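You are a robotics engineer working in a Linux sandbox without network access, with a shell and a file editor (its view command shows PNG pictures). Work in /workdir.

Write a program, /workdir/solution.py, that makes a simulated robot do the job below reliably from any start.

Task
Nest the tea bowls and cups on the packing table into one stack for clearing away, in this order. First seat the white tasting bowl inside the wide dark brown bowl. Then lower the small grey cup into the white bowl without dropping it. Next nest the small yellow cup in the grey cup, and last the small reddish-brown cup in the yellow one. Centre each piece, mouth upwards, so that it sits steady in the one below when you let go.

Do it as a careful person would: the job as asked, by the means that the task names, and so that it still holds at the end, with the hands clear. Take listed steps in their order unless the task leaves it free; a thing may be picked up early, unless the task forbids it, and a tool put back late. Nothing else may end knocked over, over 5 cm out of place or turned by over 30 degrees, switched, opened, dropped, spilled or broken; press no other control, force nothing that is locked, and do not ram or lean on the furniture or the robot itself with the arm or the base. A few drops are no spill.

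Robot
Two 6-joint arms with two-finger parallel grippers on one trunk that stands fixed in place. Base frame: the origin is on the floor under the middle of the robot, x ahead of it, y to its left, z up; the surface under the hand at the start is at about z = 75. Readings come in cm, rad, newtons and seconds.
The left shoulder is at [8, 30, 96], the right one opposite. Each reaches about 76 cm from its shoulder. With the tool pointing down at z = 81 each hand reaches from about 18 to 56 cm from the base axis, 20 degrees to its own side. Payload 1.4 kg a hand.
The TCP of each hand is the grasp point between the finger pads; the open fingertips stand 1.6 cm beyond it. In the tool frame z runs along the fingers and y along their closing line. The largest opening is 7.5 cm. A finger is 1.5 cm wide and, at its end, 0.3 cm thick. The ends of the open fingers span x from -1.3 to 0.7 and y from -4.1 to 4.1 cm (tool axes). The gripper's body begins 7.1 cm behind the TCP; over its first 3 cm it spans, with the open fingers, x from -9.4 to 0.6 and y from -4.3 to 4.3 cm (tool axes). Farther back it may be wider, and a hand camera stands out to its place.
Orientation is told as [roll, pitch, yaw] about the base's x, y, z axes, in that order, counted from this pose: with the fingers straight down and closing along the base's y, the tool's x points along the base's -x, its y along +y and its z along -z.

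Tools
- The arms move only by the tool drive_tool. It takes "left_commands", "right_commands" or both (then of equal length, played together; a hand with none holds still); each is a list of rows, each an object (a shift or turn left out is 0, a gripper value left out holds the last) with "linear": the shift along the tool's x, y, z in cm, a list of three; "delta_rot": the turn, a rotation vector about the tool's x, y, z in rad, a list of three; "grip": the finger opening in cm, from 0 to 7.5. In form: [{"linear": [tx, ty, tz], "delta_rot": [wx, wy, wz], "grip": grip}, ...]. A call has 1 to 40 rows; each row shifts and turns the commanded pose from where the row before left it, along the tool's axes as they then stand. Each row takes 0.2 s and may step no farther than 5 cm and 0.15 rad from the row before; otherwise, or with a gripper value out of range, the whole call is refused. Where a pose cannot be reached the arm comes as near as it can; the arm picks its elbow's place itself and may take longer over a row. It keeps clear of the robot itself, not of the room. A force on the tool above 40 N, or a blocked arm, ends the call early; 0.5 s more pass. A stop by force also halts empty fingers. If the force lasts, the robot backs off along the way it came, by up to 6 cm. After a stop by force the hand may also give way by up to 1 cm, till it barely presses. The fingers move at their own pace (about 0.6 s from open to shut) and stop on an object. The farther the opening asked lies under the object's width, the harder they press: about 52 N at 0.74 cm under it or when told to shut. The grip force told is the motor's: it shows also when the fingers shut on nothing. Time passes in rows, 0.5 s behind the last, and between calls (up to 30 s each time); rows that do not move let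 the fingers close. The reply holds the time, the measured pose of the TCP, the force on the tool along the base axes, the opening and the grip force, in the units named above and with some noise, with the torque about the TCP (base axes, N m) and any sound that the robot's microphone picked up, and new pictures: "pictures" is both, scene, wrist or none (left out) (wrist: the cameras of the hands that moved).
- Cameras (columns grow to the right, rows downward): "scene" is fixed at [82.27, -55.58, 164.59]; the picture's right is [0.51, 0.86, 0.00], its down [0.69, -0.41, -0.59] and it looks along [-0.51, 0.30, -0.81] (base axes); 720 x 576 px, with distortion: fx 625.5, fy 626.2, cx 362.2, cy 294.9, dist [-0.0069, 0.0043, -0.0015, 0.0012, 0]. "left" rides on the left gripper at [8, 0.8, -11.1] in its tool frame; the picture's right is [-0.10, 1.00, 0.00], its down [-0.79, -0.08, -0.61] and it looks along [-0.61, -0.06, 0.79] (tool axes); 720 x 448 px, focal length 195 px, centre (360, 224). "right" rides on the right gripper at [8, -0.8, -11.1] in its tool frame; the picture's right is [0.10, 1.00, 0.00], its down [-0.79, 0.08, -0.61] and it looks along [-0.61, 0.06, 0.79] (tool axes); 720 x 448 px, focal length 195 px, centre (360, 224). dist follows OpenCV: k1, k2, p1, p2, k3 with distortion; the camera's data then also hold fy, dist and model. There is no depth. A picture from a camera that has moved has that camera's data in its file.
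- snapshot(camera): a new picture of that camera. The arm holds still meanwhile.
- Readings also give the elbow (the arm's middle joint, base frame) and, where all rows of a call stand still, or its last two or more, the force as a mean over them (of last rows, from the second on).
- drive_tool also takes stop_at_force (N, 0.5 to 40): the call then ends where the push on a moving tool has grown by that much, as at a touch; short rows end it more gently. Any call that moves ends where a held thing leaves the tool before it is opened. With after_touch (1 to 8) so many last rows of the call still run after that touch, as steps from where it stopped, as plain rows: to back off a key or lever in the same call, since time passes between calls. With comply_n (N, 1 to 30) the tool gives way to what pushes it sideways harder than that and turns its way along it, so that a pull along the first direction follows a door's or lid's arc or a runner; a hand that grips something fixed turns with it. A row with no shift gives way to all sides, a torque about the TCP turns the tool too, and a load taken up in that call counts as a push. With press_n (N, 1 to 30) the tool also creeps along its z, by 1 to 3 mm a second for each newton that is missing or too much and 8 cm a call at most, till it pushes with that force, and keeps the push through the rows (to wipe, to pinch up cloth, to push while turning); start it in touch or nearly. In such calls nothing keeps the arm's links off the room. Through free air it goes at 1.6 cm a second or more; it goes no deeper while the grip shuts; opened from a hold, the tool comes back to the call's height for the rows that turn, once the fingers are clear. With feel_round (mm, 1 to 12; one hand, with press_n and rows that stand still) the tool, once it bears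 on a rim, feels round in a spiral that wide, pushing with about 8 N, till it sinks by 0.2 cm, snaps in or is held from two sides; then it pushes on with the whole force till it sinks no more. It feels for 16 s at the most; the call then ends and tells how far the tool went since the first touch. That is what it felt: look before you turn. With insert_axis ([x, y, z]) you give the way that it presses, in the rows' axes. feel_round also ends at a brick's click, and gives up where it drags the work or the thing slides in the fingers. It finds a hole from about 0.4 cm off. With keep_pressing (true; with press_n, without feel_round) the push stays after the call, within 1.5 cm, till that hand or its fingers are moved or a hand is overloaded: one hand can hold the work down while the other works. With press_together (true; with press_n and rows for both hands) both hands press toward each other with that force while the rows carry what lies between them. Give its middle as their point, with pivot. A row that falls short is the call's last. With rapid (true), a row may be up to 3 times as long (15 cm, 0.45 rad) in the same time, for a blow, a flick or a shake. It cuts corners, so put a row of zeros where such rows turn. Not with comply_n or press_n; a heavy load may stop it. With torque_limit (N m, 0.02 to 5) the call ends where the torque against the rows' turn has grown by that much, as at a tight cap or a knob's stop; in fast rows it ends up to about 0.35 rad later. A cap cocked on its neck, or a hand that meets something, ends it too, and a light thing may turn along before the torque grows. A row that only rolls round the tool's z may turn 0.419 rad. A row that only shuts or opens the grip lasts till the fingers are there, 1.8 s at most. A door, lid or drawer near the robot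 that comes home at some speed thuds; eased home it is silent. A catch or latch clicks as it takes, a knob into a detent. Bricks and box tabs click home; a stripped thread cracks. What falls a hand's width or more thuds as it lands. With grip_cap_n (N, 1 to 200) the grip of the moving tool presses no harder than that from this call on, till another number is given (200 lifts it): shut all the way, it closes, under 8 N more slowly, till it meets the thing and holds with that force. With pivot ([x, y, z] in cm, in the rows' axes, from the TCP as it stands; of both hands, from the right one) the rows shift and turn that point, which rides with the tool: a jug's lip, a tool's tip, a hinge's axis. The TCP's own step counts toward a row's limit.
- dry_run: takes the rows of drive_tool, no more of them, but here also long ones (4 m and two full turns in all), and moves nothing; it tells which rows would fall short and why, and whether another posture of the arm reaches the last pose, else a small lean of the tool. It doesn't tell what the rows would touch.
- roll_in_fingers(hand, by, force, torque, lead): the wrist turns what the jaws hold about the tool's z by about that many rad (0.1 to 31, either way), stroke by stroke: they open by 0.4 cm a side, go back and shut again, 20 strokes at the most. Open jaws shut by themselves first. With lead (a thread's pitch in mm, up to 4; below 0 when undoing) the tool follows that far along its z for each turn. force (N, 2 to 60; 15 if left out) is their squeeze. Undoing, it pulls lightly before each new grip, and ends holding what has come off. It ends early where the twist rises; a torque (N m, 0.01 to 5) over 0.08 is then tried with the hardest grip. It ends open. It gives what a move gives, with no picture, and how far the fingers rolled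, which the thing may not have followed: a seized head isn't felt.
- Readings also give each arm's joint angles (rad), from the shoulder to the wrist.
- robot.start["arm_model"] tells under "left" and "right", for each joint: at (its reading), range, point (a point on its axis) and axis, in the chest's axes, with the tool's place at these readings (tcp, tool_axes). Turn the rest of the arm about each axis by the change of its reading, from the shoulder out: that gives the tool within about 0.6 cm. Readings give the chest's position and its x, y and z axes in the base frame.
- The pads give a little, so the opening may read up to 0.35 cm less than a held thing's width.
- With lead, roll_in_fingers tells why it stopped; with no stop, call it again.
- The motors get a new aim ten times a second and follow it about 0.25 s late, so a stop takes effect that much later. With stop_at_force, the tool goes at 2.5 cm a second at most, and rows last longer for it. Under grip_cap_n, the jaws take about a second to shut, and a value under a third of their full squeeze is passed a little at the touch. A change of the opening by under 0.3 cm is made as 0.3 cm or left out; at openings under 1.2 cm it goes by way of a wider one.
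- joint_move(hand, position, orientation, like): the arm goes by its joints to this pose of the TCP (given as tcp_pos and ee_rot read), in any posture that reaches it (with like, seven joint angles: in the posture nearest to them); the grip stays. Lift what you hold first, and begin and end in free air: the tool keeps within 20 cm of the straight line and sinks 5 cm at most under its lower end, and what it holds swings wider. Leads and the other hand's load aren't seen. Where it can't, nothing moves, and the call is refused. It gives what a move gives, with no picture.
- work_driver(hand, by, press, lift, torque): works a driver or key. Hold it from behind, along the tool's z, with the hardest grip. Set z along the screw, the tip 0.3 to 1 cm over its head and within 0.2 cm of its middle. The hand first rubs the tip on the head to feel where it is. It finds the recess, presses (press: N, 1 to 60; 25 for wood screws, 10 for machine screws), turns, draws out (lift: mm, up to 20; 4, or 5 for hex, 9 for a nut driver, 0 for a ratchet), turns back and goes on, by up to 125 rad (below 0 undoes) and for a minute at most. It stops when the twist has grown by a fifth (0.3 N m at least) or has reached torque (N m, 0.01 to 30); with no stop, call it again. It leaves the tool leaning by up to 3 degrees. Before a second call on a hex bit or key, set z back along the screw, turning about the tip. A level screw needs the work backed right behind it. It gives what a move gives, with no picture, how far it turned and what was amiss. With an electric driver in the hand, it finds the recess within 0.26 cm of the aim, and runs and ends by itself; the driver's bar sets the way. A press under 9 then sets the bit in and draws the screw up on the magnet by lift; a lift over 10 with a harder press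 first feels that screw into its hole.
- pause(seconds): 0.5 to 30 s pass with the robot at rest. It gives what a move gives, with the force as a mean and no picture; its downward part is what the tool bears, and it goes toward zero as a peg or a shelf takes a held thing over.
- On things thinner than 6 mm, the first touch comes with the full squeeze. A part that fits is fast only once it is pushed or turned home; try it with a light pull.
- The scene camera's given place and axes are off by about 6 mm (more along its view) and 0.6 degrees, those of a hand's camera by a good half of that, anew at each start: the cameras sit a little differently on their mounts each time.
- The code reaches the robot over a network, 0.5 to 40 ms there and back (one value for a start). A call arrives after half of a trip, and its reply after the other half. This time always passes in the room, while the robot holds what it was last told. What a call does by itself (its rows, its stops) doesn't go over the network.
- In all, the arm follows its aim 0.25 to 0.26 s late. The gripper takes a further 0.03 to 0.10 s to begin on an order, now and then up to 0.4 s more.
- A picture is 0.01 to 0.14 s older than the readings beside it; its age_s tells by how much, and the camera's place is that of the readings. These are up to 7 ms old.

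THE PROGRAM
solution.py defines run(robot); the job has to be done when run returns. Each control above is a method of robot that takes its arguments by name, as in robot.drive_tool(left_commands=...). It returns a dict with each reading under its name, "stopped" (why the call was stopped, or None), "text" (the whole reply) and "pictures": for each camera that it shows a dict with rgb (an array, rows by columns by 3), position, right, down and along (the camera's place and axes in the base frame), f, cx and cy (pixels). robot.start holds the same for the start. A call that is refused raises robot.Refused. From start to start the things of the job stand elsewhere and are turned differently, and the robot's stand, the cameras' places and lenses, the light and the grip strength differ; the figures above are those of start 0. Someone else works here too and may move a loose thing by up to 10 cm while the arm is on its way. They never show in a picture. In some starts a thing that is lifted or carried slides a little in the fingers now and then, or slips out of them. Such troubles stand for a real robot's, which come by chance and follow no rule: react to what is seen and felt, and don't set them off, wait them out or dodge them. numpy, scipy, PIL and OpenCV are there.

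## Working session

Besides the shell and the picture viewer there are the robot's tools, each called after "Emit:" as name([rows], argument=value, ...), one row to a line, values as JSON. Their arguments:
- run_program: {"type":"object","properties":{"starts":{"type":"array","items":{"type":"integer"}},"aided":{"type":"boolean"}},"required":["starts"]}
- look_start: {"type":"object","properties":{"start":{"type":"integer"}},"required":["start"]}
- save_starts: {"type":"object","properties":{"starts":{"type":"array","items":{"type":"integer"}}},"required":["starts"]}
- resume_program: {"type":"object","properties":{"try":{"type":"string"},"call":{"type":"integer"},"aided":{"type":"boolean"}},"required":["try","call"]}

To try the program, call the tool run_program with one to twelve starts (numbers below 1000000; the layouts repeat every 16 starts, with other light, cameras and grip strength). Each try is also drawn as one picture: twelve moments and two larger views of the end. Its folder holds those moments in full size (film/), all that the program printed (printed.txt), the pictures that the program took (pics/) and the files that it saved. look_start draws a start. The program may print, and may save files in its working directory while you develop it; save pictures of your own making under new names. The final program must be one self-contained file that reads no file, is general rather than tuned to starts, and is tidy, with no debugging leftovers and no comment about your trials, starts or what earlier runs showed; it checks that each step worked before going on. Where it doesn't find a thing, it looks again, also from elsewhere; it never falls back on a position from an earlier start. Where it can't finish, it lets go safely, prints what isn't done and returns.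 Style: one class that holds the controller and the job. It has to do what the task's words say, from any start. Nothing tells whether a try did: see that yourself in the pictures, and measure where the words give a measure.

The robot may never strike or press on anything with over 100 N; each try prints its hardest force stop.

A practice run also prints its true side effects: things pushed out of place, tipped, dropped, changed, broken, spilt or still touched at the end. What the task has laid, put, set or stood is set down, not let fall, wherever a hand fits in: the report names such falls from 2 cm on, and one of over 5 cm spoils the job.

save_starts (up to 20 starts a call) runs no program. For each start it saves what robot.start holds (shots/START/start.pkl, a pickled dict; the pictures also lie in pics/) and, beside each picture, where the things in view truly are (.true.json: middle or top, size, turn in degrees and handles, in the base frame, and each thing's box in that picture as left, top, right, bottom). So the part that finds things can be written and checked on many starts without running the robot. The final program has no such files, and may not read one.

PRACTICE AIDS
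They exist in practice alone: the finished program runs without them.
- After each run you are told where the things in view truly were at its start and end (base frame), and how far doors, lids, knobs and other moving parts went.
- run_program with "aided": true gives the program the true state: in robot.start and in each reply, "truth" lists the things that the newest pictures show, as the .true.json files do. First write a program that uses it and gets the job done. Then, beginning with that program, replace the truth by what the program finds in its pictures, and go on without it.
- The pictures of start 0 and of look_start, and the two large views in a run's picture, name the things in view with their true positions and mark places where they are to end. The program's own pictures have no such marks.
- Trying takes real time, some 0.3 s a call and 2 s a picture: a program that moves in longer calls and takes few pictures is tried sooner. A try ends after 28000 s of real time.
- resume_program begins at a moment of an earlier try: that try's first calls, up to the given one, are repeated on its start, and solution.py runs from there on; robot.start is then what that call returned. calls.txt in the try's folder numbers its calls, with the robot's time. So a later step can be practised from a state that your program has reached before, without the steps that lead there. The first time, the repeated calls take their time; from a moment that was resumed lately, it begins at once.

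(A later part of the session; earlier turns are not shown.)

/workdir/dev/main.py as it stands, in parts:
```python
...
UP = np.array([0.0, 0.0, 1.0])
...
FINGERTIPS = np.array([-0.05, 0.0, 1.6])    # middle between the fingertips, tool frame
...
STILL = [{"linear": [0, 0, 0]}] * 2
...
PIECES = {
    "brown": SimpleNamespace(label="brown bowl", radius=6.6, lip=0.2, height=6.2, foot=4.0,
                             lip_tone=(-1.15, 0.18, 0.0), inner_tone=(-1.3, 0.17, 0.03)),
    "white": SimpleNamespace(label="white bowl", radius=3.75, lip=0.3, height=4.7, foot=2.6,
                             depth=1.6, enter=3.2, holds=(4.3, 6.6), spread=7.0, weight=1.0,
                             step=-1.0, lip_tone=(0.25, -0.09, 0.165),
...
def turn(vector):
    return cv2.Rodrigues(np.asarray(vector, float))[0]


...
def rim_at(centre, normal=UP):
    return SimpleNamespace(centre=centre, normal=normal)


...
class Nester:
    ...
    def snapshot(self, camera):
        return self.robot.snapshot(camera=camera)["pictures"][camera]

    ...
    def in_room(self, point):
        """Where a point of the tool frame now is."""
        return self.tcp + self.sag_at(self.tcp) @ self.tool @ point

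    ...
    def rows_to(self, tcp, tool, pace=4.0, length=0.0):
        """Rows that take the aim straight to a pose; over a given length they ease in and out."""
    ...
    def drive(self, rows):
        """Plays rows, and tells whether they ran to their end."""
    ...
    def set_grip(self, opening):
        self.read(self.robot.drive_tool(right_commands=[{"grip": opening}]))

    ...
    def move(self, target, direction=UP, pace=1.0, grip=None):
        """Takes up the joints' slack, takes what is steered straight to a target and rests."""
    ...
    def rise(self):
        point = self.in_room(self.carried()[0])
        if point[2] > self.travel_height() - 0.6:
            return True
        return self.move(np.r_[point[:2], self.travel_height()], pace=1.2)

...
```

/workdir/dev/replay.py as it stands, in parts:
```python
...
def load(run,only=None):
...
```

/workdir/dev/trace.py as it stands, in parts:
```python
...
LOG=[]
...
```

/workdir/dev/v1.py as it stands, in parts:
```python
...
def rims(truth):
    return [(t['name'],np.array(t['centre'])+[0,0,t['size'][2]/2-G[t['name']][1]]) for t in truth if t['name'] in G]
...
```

Emit:
run_program(starts=[490009,1602,1612], aided=true)

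```text
start 490009: the program ran to its end; ended at 1685 s after 1281 calls; force stops 0; side effects: none; picture: runs/040_start490009/film.png
truly, at the start (base frame, cm): tasting bowl middle [38.4, -12.4, 77.3], turned 0.0 degrees; slop bowl middle [41.6, -39.7, 78.1], turned -1.0 degrees; tea cup middle [58.8, -20.6, 76.7], turned 90.0 degrees; tea cup middle [41.0, -54.5, 76.7], turned 53.0 degrees; tea cup middle [56.2, -45.1, 76.7], turned 13.0 degrees; display turntable plug middle [37.0, 49.0, 85.0], turned 90.0 degrees; display turntable cord middle [40.6, 44.7, 76.6]; turntable plate middle [53.5, 37.0, 79.0], turned to -0.0 degrees (shut 0.0, open 360.0); tea cloth middle [41.9, 11.3, 75.1], its own corners [[48.0, -0.9, 75.1], [51.4, 20.6, 75.1], [36.4, 23.2, 75.1], [33.0, 1.8, 75.2]], 100% lying open; display turntable middle [54.8, 37.0, 76.7], turned 90.0 degrees; tea jar middle [56.7, -31.3, 78.3], turned 90.0 degrees; teapot lid middle [52.5, -17.0, 81.0], turned 122.0 degrees; teapot middle [51.9, -17.7, 77.8], turned 52.0 degrees; rubber stamp middle [42.0, -65.0, 78.9], turned 90.0 degrees; cork stopper middle [64.1, -33.3, 81.6], turned 90.0 degrees; tea caddy middle [64.1, -33.3, 78.2], turned 90.0 degrees
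truly, at the end (base frame, cm): tasting bowl middle [41.5, -39.5, 77.9], turned -47.0 degrees; slop bowl middle [41.6, -39.7, 78.1], turned -1.0 degrees; tea cup middle [58.8, -20.6, 76.7], turned 90.0 degrees; tea cup middle [40.8, -54.5, 76.7], turned 71.0 degrees; tea cup middle [56.2, -45.1, 76.7], turned 13.0 degrees; display turntable plug middle [37.0, 49.0, 85.0], turned 90.0 degrees; teapot lid middle [52.5, -17.0, 81.0], turned 122.0 degrees; display turntable cord middle [40.6, 44.7, 76.6]; tea jar middle [56.7, -31.3, 78.3], turned 90.0 degrees; teapot middle [51.9, -17.7, 77.8], turned 52.0 degrees; turntable plate middle [53.5, 37.0, 79.0], turned to -0.0 degrees (shut 0.0, open 360.0); tea cloth middle [41.9, 11.3, 75.1], its own corners [[48.0, -0.9, 75.1], [51.4, 20.6, 75.1], [36.4, 23.2, 75.1], [33.0, 1.8, 75.2]], 100% lying open; cork stopper middle [64.1, -33.3, 81.6], turned 90.0 degrees; display turntable middle [54.8, 37.0, 76.7], turned 90.0 degrees; tea caddy middle [64.1, -33.3, 78.2], turned 90.0 degrees; clay teapot lid middle [66.9, -26.3, 80.7], turned 90.0 degrees
truly, parts that move: turntable plate turns from 0 (shut) to 360 (open) degrees: -0 at the start, -0 to -0 on the way, -0 at the end; ink pad lid turns from 0 (shut) to 180 (open) degrees: 180 at the start, 180 to 180 on the way, 180 at the end
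The white bowl is 0.2 cm off centre, -0.0 cm above its seat and tilted by 0 degrees.
0 40 events [] tilt held [1. 3.] open [5.2  3.7  3.74] [0.   0.11 0.1 ]
1 40 events [] tilt held [1. 3.] open [3.88 3.61 3.63] [0.08 0.08 0.08]

start 1602: the program ran to its end; ended at 1608 s after 1171 calls; force stops 0; side effects: none; picture: runs/040_start1602/film.png
truly, at the start (base frame, cm): tasting bowl middle [39.0, -15.0, 77.3], turned 90.0 degrees; slop bowl middle [40.0, -36.0, 78.1], turned -156.0 degrees; tea cup middle [58.8, -20.6, 76.7], turned 90.0 degrees; tea cup middle [38.4, -52.8, 76.7], turned 106.0 degrees; tea cup middle [57.1, -46.3, 76.7], turned 29.0 degrees; display turntable plug middle [37.0, 49.0, 85.0], turned 90.0 degrees; display turntable cord middle [40.6, 44.8, 76.6]; turntable plate middle [53.5, 37.0, 79.0], turned to -0.0 degrees (shut 0.0, open 360.0); tea cloth middle [41.9, 11.4, 75.1], its own corners [[48.0, -0.8, 75.1], [51.4, 20.6, 75.1], [36.4, 23.2, 75.1], [33.0, 1.8, 75.2]], 100% lying open; display turntable middle [54.8, 37.0, 76.7], turned 90.0 degrees; teapot lid middle [52.5, -17.0, 81.0], turned 122.0 degrees; teapot middle [51.9, -17.7, 77.8], turned 52.0 degrees; tea jar middle [56.7, -31.3, 78.3], turned 90.0 degrees; cork stopper middle [64.1, -33.3, 81.6], turned 90.0 degrees; rubber stamp middle [42.0, -65.0, 78.9], turned 90.0 degrees; worn gift box lid middle [60.7, 5.3, 82.0], turned 92.0 degrees
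truly, at the end (base frame, cm): tasting bowl middle [40.0, -36.0, 77.9], turned 57.0 degrees; slop bowl middle [40.0, -36.0, 78.1], turned -156.0 degrees; tea cup middle [58.8, -20.6, 76.7], turned 90.0 degrees; tea cup middle [38.6, -52.8, 76.7], turned 144.0 degrees; tea cup middle [57.1, -46.3, 76.7], turned 29.0 degrees; display turntable plug middle [37.0, 49.0, 85.0], turned 90.0 degrees; teapot lid middle [52.5, -17.0, 81.0], turned 122.0 degrees; display turntable cord middle [40.6, 44.8, 76.6]; tea jar middle [56.7, -31.3, 78.3], turned 90.0 degrees; teapot middle [51.9, -17.7, 77.8], turned 52.0 degrees; turntable plate middle [53.5, 37.0, 79.0], turned to -0.0 degrees (shut 0.0, open 360.0); tea cloth middle [41.9, 11.4, 75.1], its own corners [[48.0, -0.8, 75.1], [51.4, 20.6, 75.1], [36.4, 23.2, 75.1], [33.0, 1.8, 75.2]], 100% lying open; cork stopper middle [64.1, -33.3, 81.6], turned 90.0 degrees; display turntable middle [54.8, 37.0, 76.7], turned 90.0 degrees; tea caddy middle [64.1, -33.3, 78.2], turned 90.0 degrees; clay teapot lid middle [66.9, -26.2, 80.7], turned 90.0 degrees
truly, parts that move: turntable plate turns from 0 (shut) to 360 (open) degrees: -0 at the start, -0 to -0 on the way, -0 at the end; ink pad lid turns from 0 (shut) to 180 (open) degrees: 180 at the start, 180 to 180 on the way, 180 at the end
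The white bowl is 0.1 cm off centre, +0.1 cm above its seat and tilted by 0 degrees.
0 40 events [(0.8, 22, 2), (0.7, 20, 1)] tilt held [1. 3.] open [5.2  3.53 3.56] [0.   0.08 0.08]
1 40 events [] tilt held [1. 2.] open [3.73 3.46 3.48] [0.15 0.08 0.08]

start 1612: the program ran to its end; ended at 1734 s after 1281 calls; force stops 0; side effects: none; picture: runs/040_start1612/film.png
truly, at the start (base frame, cm): tasting bowl middle [39.2, -13.9, 77.3], turned 95.0 degrees; slop bowl middle [38.6, -42.5, 78.1], turned 159.0 degrees; tea cup middle [58.8, -25.6, 76.7], turned 90.0 degrees; tea cup middle [40.1, -56.4, 76.7], turned -2.0 degrees; tea cup middle [55.9, -48.1, 76.7], turned 68.0 degrees; display turntable plug middle [37.0, 44.0, 85.0], turned 90.0 degrees; display turntable cord middle [40.6, 39.8, 76.6]; turntable plate middle [53.5, 32.0, 79.0], turned to -0.0 degrees (shut 0.0, open 360.0); display turntable middle [54.8, 32.0, 76.7], turned 90.0 degrees; teapot lid middle [52.5, -22.0, 81.0], turned 122.0 degrees; teapot middle [51.9, -22.7, 77.8], turned 52.0 degrees; tea cloth middle [41.9, 6.4, 75.1], its own corners [[48.0, -5.8, 75.1], [51.4, 15.6, 75.1], [36.4, 18.2, 75.1], [33.0, -3.2, 75.2]], 100% lying open; tea jar middle [56.7, -36.3, 78.3], turned 90.0 degrees; kettle base plug middle [37.0, 66.0, 85.0], turned 90.0 degrees; cork stopper middle [64.1, -38.3, 81.6], turned 90.0 degrees; teapot lid middle [60.2, -15.9, 81.2], turned 162.0 degrees
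truly, at the end (base frame, cm): tasting bowl middle [38.7, -42.5, 77.9], turned 45.0 degrees; slop bowl middle [38.6, -42.5, 78.1], turned 159.0 degrees; tea cup middle [58.8, -25.6, 76.7], turned 90.0 degrees; tea cup middle [39.7, -56.0, 76.7], turned 15.0 degrees; tea cup middle [55.9, -48.1, 76.7], turned 68.0 degrees; display turntable plug middle [37.0, 44.0, 85.0], turned 90.0 degrees; teapot lid middle [52.5, -22.0, 81.0], turned 122.0 degrees; display turntable cord middle [40.6, 39.8, 76.6]; teapot middle [51.9, -22.7, 77.8], turned 52.0 degrees; tea jar middle [56.7, -36.3, 78.3], turned 90.0 degrees; turntable plate middle [53.5, 32.0, 79.0], turned to -0.0 degrees (shut 0.0, open 360.0); display turntable middle [54.8, 32.0, 76.7], turned 90.0 degrees; cork stopper middle [64.1, -38.3, 81.6], turned 90.0 degrees; teapot lid middle [60.2, -15.9, 81.2], turned 162.0 degrees; teapot middle [59.2, -16.0, 77.9], turned 3.0 degrees; tea caddy middle [64.1, -38.3, 78.2], turned 90.0 degrees
truly, parts that move: turntable plate turns from 0 (shut) to 360 (open) degrees: -0 at the start, -0 to -0 on the way, -0 at the end; ink pad lid turns from 0 (shut) to 180 (open) degrees: 180 at the start, 180 to 180 on the way, 180 at the end
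The white bowl is 0.0 cm off centre, +0.0 cm above its seat and tilted by 1 degrees.
0 40 events [] tilt held [0. 2.] open [5.2  3.64 3.68] [0.   0.11 0.09]
1 40 events [] tilt held [1. 1.] open [3.84 3.56 3.58] [0.12 0.11 0.1 ]
```

```bash
cd /workdir; cat > dev/askew.py <<'E'

class Askew(Traced):
    done=set()
    def let_go(s):
        name=s.load.name
        if name not in s.done and name!='white':
            s.done.add(name); a=s.rng.uniform(0,6.28); t={'grey':.17,'yellow':s.rng.uniform(.2,.45),'red':s.rng.uniform(.25,.55)}[name]
            d=turn(t*np.array([np.cos(a),np.sin(a),0]))@UP
            print('askew',name,round(np.degrees(t)),d.round(2))
            s.move(s.in_room(s.load.centre)+UP*.2,d,.5)
            s.drive(s.rows_to(s.tcp,s.tool)+STILL)
            s.rims[name], s.load = rim_at(s.in_room(s.load.centre)), None
            s.set_grip(PIECES[name].enter); s.move(s.in_room(FINGERTIPS)+d*2.5,d); s.rise()
        else: super().let_go()
def run(robot):
    s=Askew(robot); s.rng=np.random.default_rng(int(abs(robot.start['pictures']['scene']['position'][0])*1000))
    try:
        s.run(); s.snapshot('right'); print(LOG[-1])
    finally:
        pickle.dump(s.log,open('log.pkl','wb')); open('trace.txt','w').write('\n'.join(LOG))
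E
cat dev/main.py dev/trace.py dev/askew.py > solution.py
```

```text
(no output)
```

Emit:
run_program(starts=[1601,1608,1612,1614,40], aided=true)

```text
start 1601: the program ran to its end; ended at 304 s after 159 calls; force stops 0; side effects: none; picture: runs/041_start1601/film.png
truly, at the start (base frame, cm): tasting bowl middle [38.4, -18.1, 77.3], turned -172.0 degrees; slop bowl middle [41.3, -37.4, 78.1], turned -178.0 degrees; tea cup middle [58.8, -20.6, 76.7], turned 90.0 degrees; tea cup middle [42.6, -50.4, 76.7], turned -175.0 degrees; tea cup middle [55.8, -46.8, 76.7], turned -178.0 degrees; display turntable plug middle [37.0, 49.0, 85.0], turned 90.0 degrees; display turntable cord middle [40.6, 44.8, 76.6]; turntable plate middle [53.5, 37.0, 79.0], turned to -0.0 degrees (shut 0.0, open 360.0); tea cloth middle [41.9, 11.4, 75.1], its own corners [[48.0, -0.8, 75.1], [51.4, 20.6, 75.1], [36.4, 23.2, 75.1], [33.0, 1.8, 75.2]], 100% lying open; display turntable middle [54.8, 37.0, 76.7], turned 90.0 degrees; teapot lid middle [52.5, -17.0, 81.0], turned 122.0 degrees; tea jar middle [56.7, -31.3, 78.3], turned 90.0 degrees; teapot middle [51.9, -17.7, 77.8], turned 52.0 degrees; turntable key middle [63.0, 37.0, 77.5], slid to -0.0 (shut 0.0, open 0.2); rubber stamp middle [42.0, -65.0, 78.9], turned 90.0 degrees; worn gift box lid middle [60.7, 5.3, 82.0], turned 92.0 degrees
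truly, at the end (base frame, cm): tasting bowl middle [41.9, -37.6, 77.9], turned 154.0 degrees; slop bowl middle [41.3, -37.4, 78.1], turned -178.0 degrees; tea cup middle [42.1, -37.6, 77.8], turned 62.0 degrees; tea cup middle [42.1, -37.6, 79.8], turned -157.0 degrees; tea cup middle [42.2, -37.6, 81.8], turned -170.0 degrees; display turntable plug middle [37.0, 49.0, 85.0], turned 90.0 degrees; teapot lid middle [52.5, -17.0, 81.0], turned 122.0 degrees; tea jar middle [56.7, -31.3, 78.3], turned 90.0 degrees; display turntable cord middle [40.6, 44.8, 76.6]; teapot middle [51.9, -17.7, 77.8], turned 52.0 degrees; turntable plate middle [53.5, 37.0, 79.0], turned to -0.0 degrees (shut 0.0, open 360.0); tea cloth middle [41.9, 11.4, 75.1], its own corners [[48.0, -0.8, 75.1], [51.4, 20.6, 75.1], [36.4, 23.2, 75.1], [33.0, 1.8, 75.2]], 100% lying open; cork stopper middle [64.1, -33.3, 81.6], turned 90.0 degrees; display turntable middle [54.8, 37.0, 76.7], turned 90.0 degrees; tea caddy middle [64.1, -33.3, 78.2], turned 90.0 degrees; clay teapot lid middle [66.9, -26.2, 80.7], turned 90.0 degrees
truly, parts that move: turntable plate turns from 0 (shut) to 360 (open) degrees: -0 at the start, -0 to -0 on the way, -0 at the end; turntable key slides from 0 (shut) to 2 (open) mm: -0 at the start, -0 to -0 on the way, -0 at the end; ink pad lid turns from 0 (shut) to 180 (open) degrees: 180 at the start, 180 to 180 on the way, 180 at the end; dial turns from 0 (shut) to 355 (open) degrees: 0 at the start, 0 to 0 on the way, 0 at the end
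The white bowl is 0.1 cm off centre, -0.1 cm above its seat and tilted by 1 degrees.
askew grey 10 [ 0.11 -0.13  0.99]
The grey cup is 0.1 cm off centre, -0.1 cm above its seat and tilted by 2 degrees.
askew yellow 24 [-0.35  0.21  0.91]
The yellow cup is 0.5 cm off centre, +0.3 cm above its seat and tilted by 19 degrees.
The yellow cup is 0.0 cm off centre, +0.0 cm above its seat and tilted by 2 degrees.
askew red 27 [ 0.25 -0.39  0.89]
The reddish-brown cup is 0.2 cm off centre, +0.2 cm above its seat and tilted by 21 degrees.
The reddish-brown cup is 0.1 cm off centre, +0.2 cm above its seat and tilted by 1 degrees.
The stack is complete.
   TRUE [('tasti', [41.9, -37.6, 77.9], 0), ('slop ', [41.3, -37.4, 78.1], 0), ('tea c', [42.1, -37.6, 77.8], 0), ('tea c', [42.1, -37.6, 79.8], 2), ('tea c', [42.2, -37.6, 81.8], 0)]

start 1608: the program ran to its end; ended at 318 s after 161 calls; force stops 0; side effects: none; picture: runs/041_start1608/film.png
truly, at the start (base frame, cm): tasting bowl middle [43.4, -6.6, 77.3], turned 170.0 degrees; slop bowl middle [47.7, -37.1, 78.1], turned -87.0 degrees; tea cup middle [63.8, -20.6, 76.7], turned 90.0 degrees; tea cup middle [43.8, -50.5, 76.7], turned -140.0 degrees; tea cup middle [61.3, -44.9, 76.7], turned -176.0 degrees; display turntable plug middle [42.0, 49.0, 85.0], turned 90.0 degrees; display turntable cord middle [45.6, 44.7, 76.6]; turntable plate middle [58.5, 37.0, 79.0], turned to -0.0 degrees (shut 0.0, open 360.0); tea cloth middle [46.9, 11.3, 75.1], its own corners [[53.0, -0.9, 75.1], [56.4, 20.6, 75.1], [41.4, 23.2, 75.1], [38.0, 1.8, 75.2]], 100% lying open; display turntable middle [59.8, 37.0, 76.7], turned 90.0 degrees; rubber stamp middle [47.0, -65.0, 78.9], turned 90.0 degrees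; tea jar middle [61.7, -31.3, 78.3], turned 90.0 degrees; teapot lid middle [57.5, -17.0, 81.0], turned 122.0 degrees
truly, at the end (base frame, cm): tasting bowl middle [47.7, -37.2, 77.9], turned 128.0 degrees; slop bowl middle [47.7, -37.1, 78.1], turned -87.0 degrees; tea cup middle [47.5, -37.3, 77.8], turned 69.0 degrees; tea cup middle [47.6, -37.3, 79.9], turned -127.0 degrees; tea cup middle [47.4, -37.4, 81.8], turned -164.0 degrees; display turntable plug middle [42.0, 49.0, 85.0], turned 90.0 degrees; teapot lid middle [57.5, -17.0, 81.0], turned 122.0 degrees; display turntable cord middle [45.6, 44.7, 76.6]; tea jar middle [61.7, -31.3, 78.3], turned 90.0 degrees; teapot middle [56.9, -17.7, 77.8], turned 51.0 degrees; turntable plate middle [58.5, 37.0, 79.0], turned to -0.0 degrees (shut 0.0, open 360.0); tea cloth middle [46.9, 11.3, 75.1], its own corners [[53.0, -0.9, 75.1], [56.4, 20.6, 75.1], [41.4, 23.2, 75.1], [38.0, 1.8, 75.2]], 100% lying open; cork stopper middle [69.1, -33.3, 81.6], turned 90.0 degrees; display turntable middle [59.8, 37.0, 76.7], turned 90.0 degrees; tea caddy middle [69.1, -33.3, 78.2], turned 90.0 degrees; rubber stamp middle [47.0, -65.0, 78.9], turned 90.0 degrees
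truly, parts that move: turntable plate turns from 0 (shut) to 360 (open) degrees: -0 at the start, -0 to -0 on the way, -0 at the end; ink pad lid turns from 0 (shut) to 180 (open) degrees: 180 at the start, 180 to 180 on the way, 180 at the end; dial turns from 0 (shut) to 355 (open) degrees: 0 at the start, 0 to 0 on the way, 0 at the end
The white bowl is 0.1 cm off centre, +0.1 cm above its seat and tilted by 0 degrees.
askew grey 10 [-0.12  0.12  0.99]
The grey cup is 0.2 cm off centre, -0.1 cm above its seat and tilted by 1 degrees.
askew yellow 23 [ 0.39 -0.03  0.92]
The yellow cup is 0.1 cm off centre, +0.4 cm above its seat and tilted by 14 degrees.
The yellow cup is 0.1 cm off centre, +0.1 cm above its seat and tilted by 3 degrees.
askew red 17 [-0.21  0.21  0.95]
The reddish-brown cup is 0.4 cm off centre, +0.2 cm above its seat and tilted by 12 degrees.
The reddish-brown cup is 0.3 cm off centre, +0.2 cm above its seat and tilted by 2 degrees.
The stack is complete.
   TRUE [('tasti', [47.7, -37.2, 77.9], 0), ('slop ', [47.7, -37.1, 78.1], 0), ('tea c', [47.5, -37.3, 77.8], 0), ('tea c', [47.6, -37.3, 79.9], 5), ('tea c', [47.4, -37.4, 81.8], 1)]

start 1612: the program ran to its end; ended at 316 s after 168 calls; force stops 0; side effects: none; picture: runs/041_start1612/film.png
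truly, at the start (base frame, cm): tasting bowl middle [39.2, -13.9, 77.3], turned 95.0 degrees; slop bowl middle [38.6, -42.5, 78.1], turned 159.0 degrees; tea cup middle [58.8, -25.6, 76.7], turned 90.0 degrees; tea cup middle [40.1, -56.4, 76.7], turned -2.0 degrees; tea cup middle [55.9, -48.1, 76.7], turned 68.0 degrees; display turntable plug middle [37.0, 44.0, 85.0], turned 90.0 degrees; display turntable cord middle [40.6, 39.8, 76.6]; turntable plate middle [53.5, 32.0, 79.0], turned to -0.0 degrees (shut 0.0, open 360.0); display turntable middle [54.8, 32.0, 76.7], turned 90.0 degrees; teapot lid middle [52.5, -22.0, 81.0], turned 122.0 degrees; teapot middle [51.9, -22.7, 77.8], turned 52.0 degrees; tea cloth middle [41.9, 6.4, 75.1], its own corners [[48.0, -5.8, 75.1], [51.4, 15.6, 75.1], [36.4, 18.2, 75.1], [33.0, -3.2, 75.2]], 100% lying open; tea jar middle [56.7, -36.3, 78.3], turned 90.0 degrees; kettle base plug middle [37.0, 66.0, 85.0], turned 90.0 degrees; cork stopper middle [64.1, -38.3, 81.6], turned 90.0 degrees; teapot lid middle [60.2, -15.9, 81.2], turned 162.0 degrees
truly, at the end (base frame, cm): tasting bowl middle [38.8, -42.4, 77.9], turned 60.0 degrees; slop bowl middle [38.6, -42.5, 78.1], turned 159.0 degrees; tea cup middle [38.9, -42.3, 77.8], turned 58.0 degrees; tea cup middle [38.9, -42.2, 79.8], turned 8.0 degrees; tea cup middle [38.9, -42.4, 81.7], turned 67.0 degrees; display turntable plug middle [37.0, 44.0, 85.0], turned 90.0 degrees; teapot lid middle [52.5, -22.0, 81.0], turned 122.0 degrees; display turntable cord middle [40.6, 39.8, 76.6]; teapot middle [51.9, -22.7, 77.8], turned 52.0 degrees; tea jar middle [56.7, -36.3, 78.3], turned 90.0 degrees; turntable plate middle [53.5, 32.0, 79.0], turned to -0.0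 degrees (shut 0.0, open 360.0); display turntable middle [54.8, 32.0, 76.7], turned 90.0 degrees; cork stopper middle [64.1, -38.3, 81.6], turned 90.0 degrees; teapot lid middle [60.2, -15.9, 81.2], turned 162.0 degrees; teapot middle [59.2, -16.0, 77.9], turned 3.0 degrees; tea caddy middle [64.1, -38.3, 78.2], turned 90.0 degrees
truly, parts that move: turntable plate turns from 0 (shut) to 360 (open) degrees: -0 at the start, -0 to -0 on the way, -0 at the end; ink pad lid turns from 0 (shut) to 180 (open) degrees: 180 at the start, 180 to 180 on the way, 180 at the end; dial turns from 0 (shut) to 355 (open) degrees: 0 at the start, 0 to 0 on the way, 0 at the end
The white bowl is 0.3 cm off centre, +0.1 cm above its seat and tilted by 0 degrees.
askew grey 10 [ 0.13 -0.1   0.99]
The grey cup is 0.2 cm off centre, -0.2 cm above its seat and tilted by 1 degrees.
askew yellow 21 [-0.24  0.26  0.93]
The yellow cup is 0.7 cm off centre, -0.2 cm above its seat and tilted by 14 degrees.
The yellow cup is 0.0 cm off centre, +0.1 cm above its seat and tilted by 1 degrees.
askew red 31 [-0.06 -0.52  0.85]
The reddish-brown cup is 0.1 cm off centre, +0.1 cm above its seat and tilted by 17 degrees.
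The reddish-brown cup is 0.3 cm off centre, +0.1 cm above its seat and tilted by 1 degrees.
The stack is complete.
   TRUE [('tasti', [38.8, -42.4, 77.9], 0), ('slop ', [38.6, -42.5, 78.1], 0), ('tea c', [38.9, -42.3, 77.8], 0), ('tea c', [38.9, -42.2, 79.8], 2), ('tea c', [38.9, -42.4, 81.7], 0)]

start 1614: the program ran to its end; ended at 294 s after 153 calls; force stops 0; side effects: none; picture: runs/041_start1614/film.png
truly, at the start (base frame, cm): tasting bowl middle [38.6, -24.3, 77.3], turned -96.0 degrees; slop bowl middle [44.2, -41.3, 78.1], turned -3.0 degrees; tea cup middle [58.8, -20.6, 76.7], turned 90.0 degrees; tea cup middle [38.3, -54.3, 76.7], turned -82.0 degrees; tea cup middle [56.6, -43.7, 76.7], turned 12.0 degrees; display turntable plug middle [37.0, 49.0, 85.0], turned 90.0 degrees; display turntable cord middle [40.6, 44.8, 76.6]; turntable plate middle [53.5, 37.0, 79.0], turned to -0.0 degrees (shut 0.0, open 360.0); tea cloth middle [41.9, 11.4, 75.1], its own corners [[48.0, -0.8, 75.1], [51.4, 20.6, 75.1], [36.4, 23.2, 75.1], [33.0, 1.8, 75.2]], 100% lying open; display turntable middle [54.8, 37.0, 76.7], turned 90.0 degrees; teapot lid middle [52.5, -17.0, 81.0], turned 122.0 degrees; teapot middle [51.9, -17.7, 77.8], turned 52.0 degrees; tea jar middle [56.7, -31.3, 78.3], turned 90.0 degrees; turntable key middle [63.0, 37.0, 77.5], slid to -0.0 (shut 0.0, open 0.2); cork stopper middle [64.1, -33.3, 81.6], turned 90.0 degrees; teapot lid middle [60.2, -10.9, 81.2], turned 162.0 degrees
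truly, at the end (base frame, cm): tasting bowl middle [44.2, -41.3, 77.9], turned -122.0 degrees; slop bowl middle [44.2, -41.3, 78.1], turned -3.0 degrees; tea cup middle [44.4, -41.4, 77.8], turned 61.0 degrees; tea cup middle [44.4, -41.4, 79.7], turned -59.0 degrees; tea cup middle [44.4, -41.4, 81.7], turned 9.0 degrees; display turntable plug middle [37.0, 49.0, 85.0], turned 90.0 degrees; teapot lid middle [52.5, -17.0, 81.0], turned 122.0 degrees; display turntable cord middle [40.6, 44.8, 76.6]; tea jar middle [56.7, -31.3, 78.3], turned 90.0 degrees; teapot middle [51.9, -17.7, 77.8], turned 51.0 degrees; turntable plate middle [53.5, 37.0, 79.0], turned to -0.0 degrees (shut 0.0, open 360.0); tea cloth middle [41.9, 11.4, 75.1], its own corners [[48.0, -0.8, 75.1], [51.4, 20.6, 75.1], [36.4, 23.2, 75.1], [33.0, 1.8, 75.2]], 100% lying open; cork stopper middle [64.1, -33.3, 81.6], turned 90.0 degrees; display turntable middle [54.8, 37.0, 76.7], turned 90.0 degrees; tea caddy middle [64.1, -33.3, 78.2], turned 90.0 degrees; clay teapot lid middle [66.9, -26.2, 80.7], turned 90.0 degrees
truly, parts that move: turntable plate turns from 0 (shut) to 360 (open) degrees: -0 at the start, -0 to -0 on the way, -0 at the end; turntable key slides from 0 (shut) to 2 (open) mm: -0 at the start, -0 to -0 on the way, -0 at the end; ink pad lid turns from 0 (shut) to 180 (open) degrees: 180 at the start, 180 to 180 on the way, 180 at the end; dial turns from 0 (shut) to 355 (open) degrees: 0 at the start, 0 to 0 on the way, 0 at the end
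The white bowl is 0.1 cm off centre, -0.1 cm above its seat and tilted by 0 degrees.
askew grey 10 [-0.17 -0.03  0.99]
The grey cup is 0.3 cm off centre, -0.1 cm above its seat and tilted by 1 degrees.
askew yellow 24 [ 0.2  -0.34  0.92]
The yellow cup is 0.3 cm off centre, +0.2 cm above its seat and tilted by 23 degrees.
The yellow cup is 0.1 cm off centre, +0.0 cm above its seat and tilted by 1 degrees.
askew red 19 [-0.33  0.06  0.94]
The reddish-brown cup is 0.4 cm off centre, +0.1 cm above its seat and tilted by 12 degrees.
The reddish-brown cup is 0.1 cm off centre, +0.1 cm above its seat and tilted by 2 degrees.
The stack is complete.
   TRUE [('tasti', [44.2, -41.3, 77.9], 0), ('slop ', [44.2, -41.3, 78.1], 0), ('tea c', [44.4, -41.4, 77.8], 0), ('tea c', [44.4, -41.4, 79.7], 0), ('tea c', [44.4, -41.4, 81.7], 1)]

start 40: the program ran to its end; ended at 301 s after 155 calls; force stops 0; side effects: none; picture: runs/041_start40/film.png
truly, at the start (base frame, cm): tasting bowl middle [43.4, -6.6, 77.3], turned 170.0 degrees; slop bowl middle [47.7, -37.1, 78.1], turned -87.0 degrees; tea cup middle [63.8, -20.6, 76.7], turned 90.0 degrees; tea cup middle [43.8, -50.5, 76.7], turned -140.0 degrees; tea cup middle [61.3, -44.9, 76.7], turned -176.0 degrees; display turntable plug middle [42.0, 49.0, 85.0], turned 90.0 degrees; display turntable cord middle [45.6, 44.8, 76.6]; tea cloth middle [46.9, 11.4, 75.1], its own corners [[53.0, -0.8, 75.1], [56.4, 20.6, 75.1], [41.4, 23.2, 75.1], [38.0, 1.8, 75.2]], 100% lying open; turntable plate middle [58.5, 37.0, 79.0], turned to -0.0 degrees (shut 0.0, open 360.0); display turntable middle [59.8, 37.0, 76.7], turned 90.0 degrees; teapot lid middle [57.5, -17.0, 81.0], turned 122.0 degrees; teapot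 middle [56.9, -17.7, 77.8], turned 52.0 degrees; tea jar middle [61.7, -31.3, 78.3], turned 90.0 degrees; rubber stamp middle [47.0, -65.0, 78.9], turned 90.0 degrees; cork stopper middle [69.1, -33.3, 81.6], turned 90.0 degrees
truly, at the end (base frame, cm): tasting bowl middle [47.4, -37.2, 77.9], turned 128.0 degrees; slop bowl middle [47.7, -37.1, 78.1], turned -87.0 degrees; tea cup middle [47.3, -37.2, 77.8], turned 77.0 degrees; tea cup middle [47.4, -37.2, 79.8], turned -122.0 degrees; tea cup middle [47.2, -37.2, 81.9], turned -170.0 degrees; display turntable plug middle [42.0, 49.0, 85.0], turned 90.0 degrees; display turntable cord middle [45.6, 44.8, 76.6]; teapot lid middle [57.4, -17.0, 81.0], turned 121.0 degrees; teapot middle [56.8, -17.7, 77.8], turned 50.0 degrees; tea jar middle [61.7, -31.3, 78.3], turned 90.0 degrees; tea cloth middle [46.9, 11.4, 75.1], its own corners [[53.0, -0.8, 75.1], [56.4, 20.6, 75.1], [41.4, 23.2, 75.1], [38.0, 1.8, 75.2]], 100% lying open; turntable plate middle [58.5, 37.0, 79.0], turned to -0.0 degrees (shut 0.0, open 360.0); display turntable middle [59.8, 37.0, 76.7], turned 90.0 degrees; cork stopper middle [69.1, -33.3, 81.6], turned 90.0 degrees; tea caddy middle [69.1, -33.3, 78.2], turned 90.0 degrees; rubber stamp middle [47.0, -65.0, 78.9], turned 90.0 degrees
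truly, parts that move: turntable plate turns from 0 (shut) to 360 (open) degrees: -0 at the start, -0 to -0 on the way, -0 at the end; ink pad lid turns from 0 (shut) to 180 (open) degrees: 180 at the start, 180 to 180 on the way, 180 at the end; dial turns from 0 (shut) to 355 (open) degrees: 0 at the start, 0 to 0 on the way, 0 at the end
The white bowl is 0.2 cm off centre, -0.1 cm above its seat and tilted by 1 degrees.
askew grey 10 [0.14 0.09 0.99]
The grey cup is 0.2 cm off centre, -0.0 cm above its seat and tilted by 1 degrees.
askew yellow 22 [ 0.07 -0.36  0.93]
The yellow cup is 0.1 cm off centre, +0.2 cm above its seat and tilted by 21 degrees.
The yellow cup is 0.0 cm off centre, +0.0 cm above its seat and tilted by 1 degrees.
askew red 16 [-0.27 -0.05  0.96]
The reddish-brown cup is 0.3 cm off centre, +0.2 cm above its seat and tilted by 15 degrees.
The reddish-brown cup is 0.2 cm off centre, +0.2 cm above its seat and tilted by 1 degrees.
The stack is complete.
   TRUE [('tasti', [47.4, -37.2, 77.9], 0), ('slop ', [47.7, -37.1, 78.1], 0), ('tea c', [47.3, -37.2, 77.8], 0), ('tea c', [47.4, -37.2, 79.8], 3), ('tea c', [47.2, -37.2, 81.9], 1)]
```

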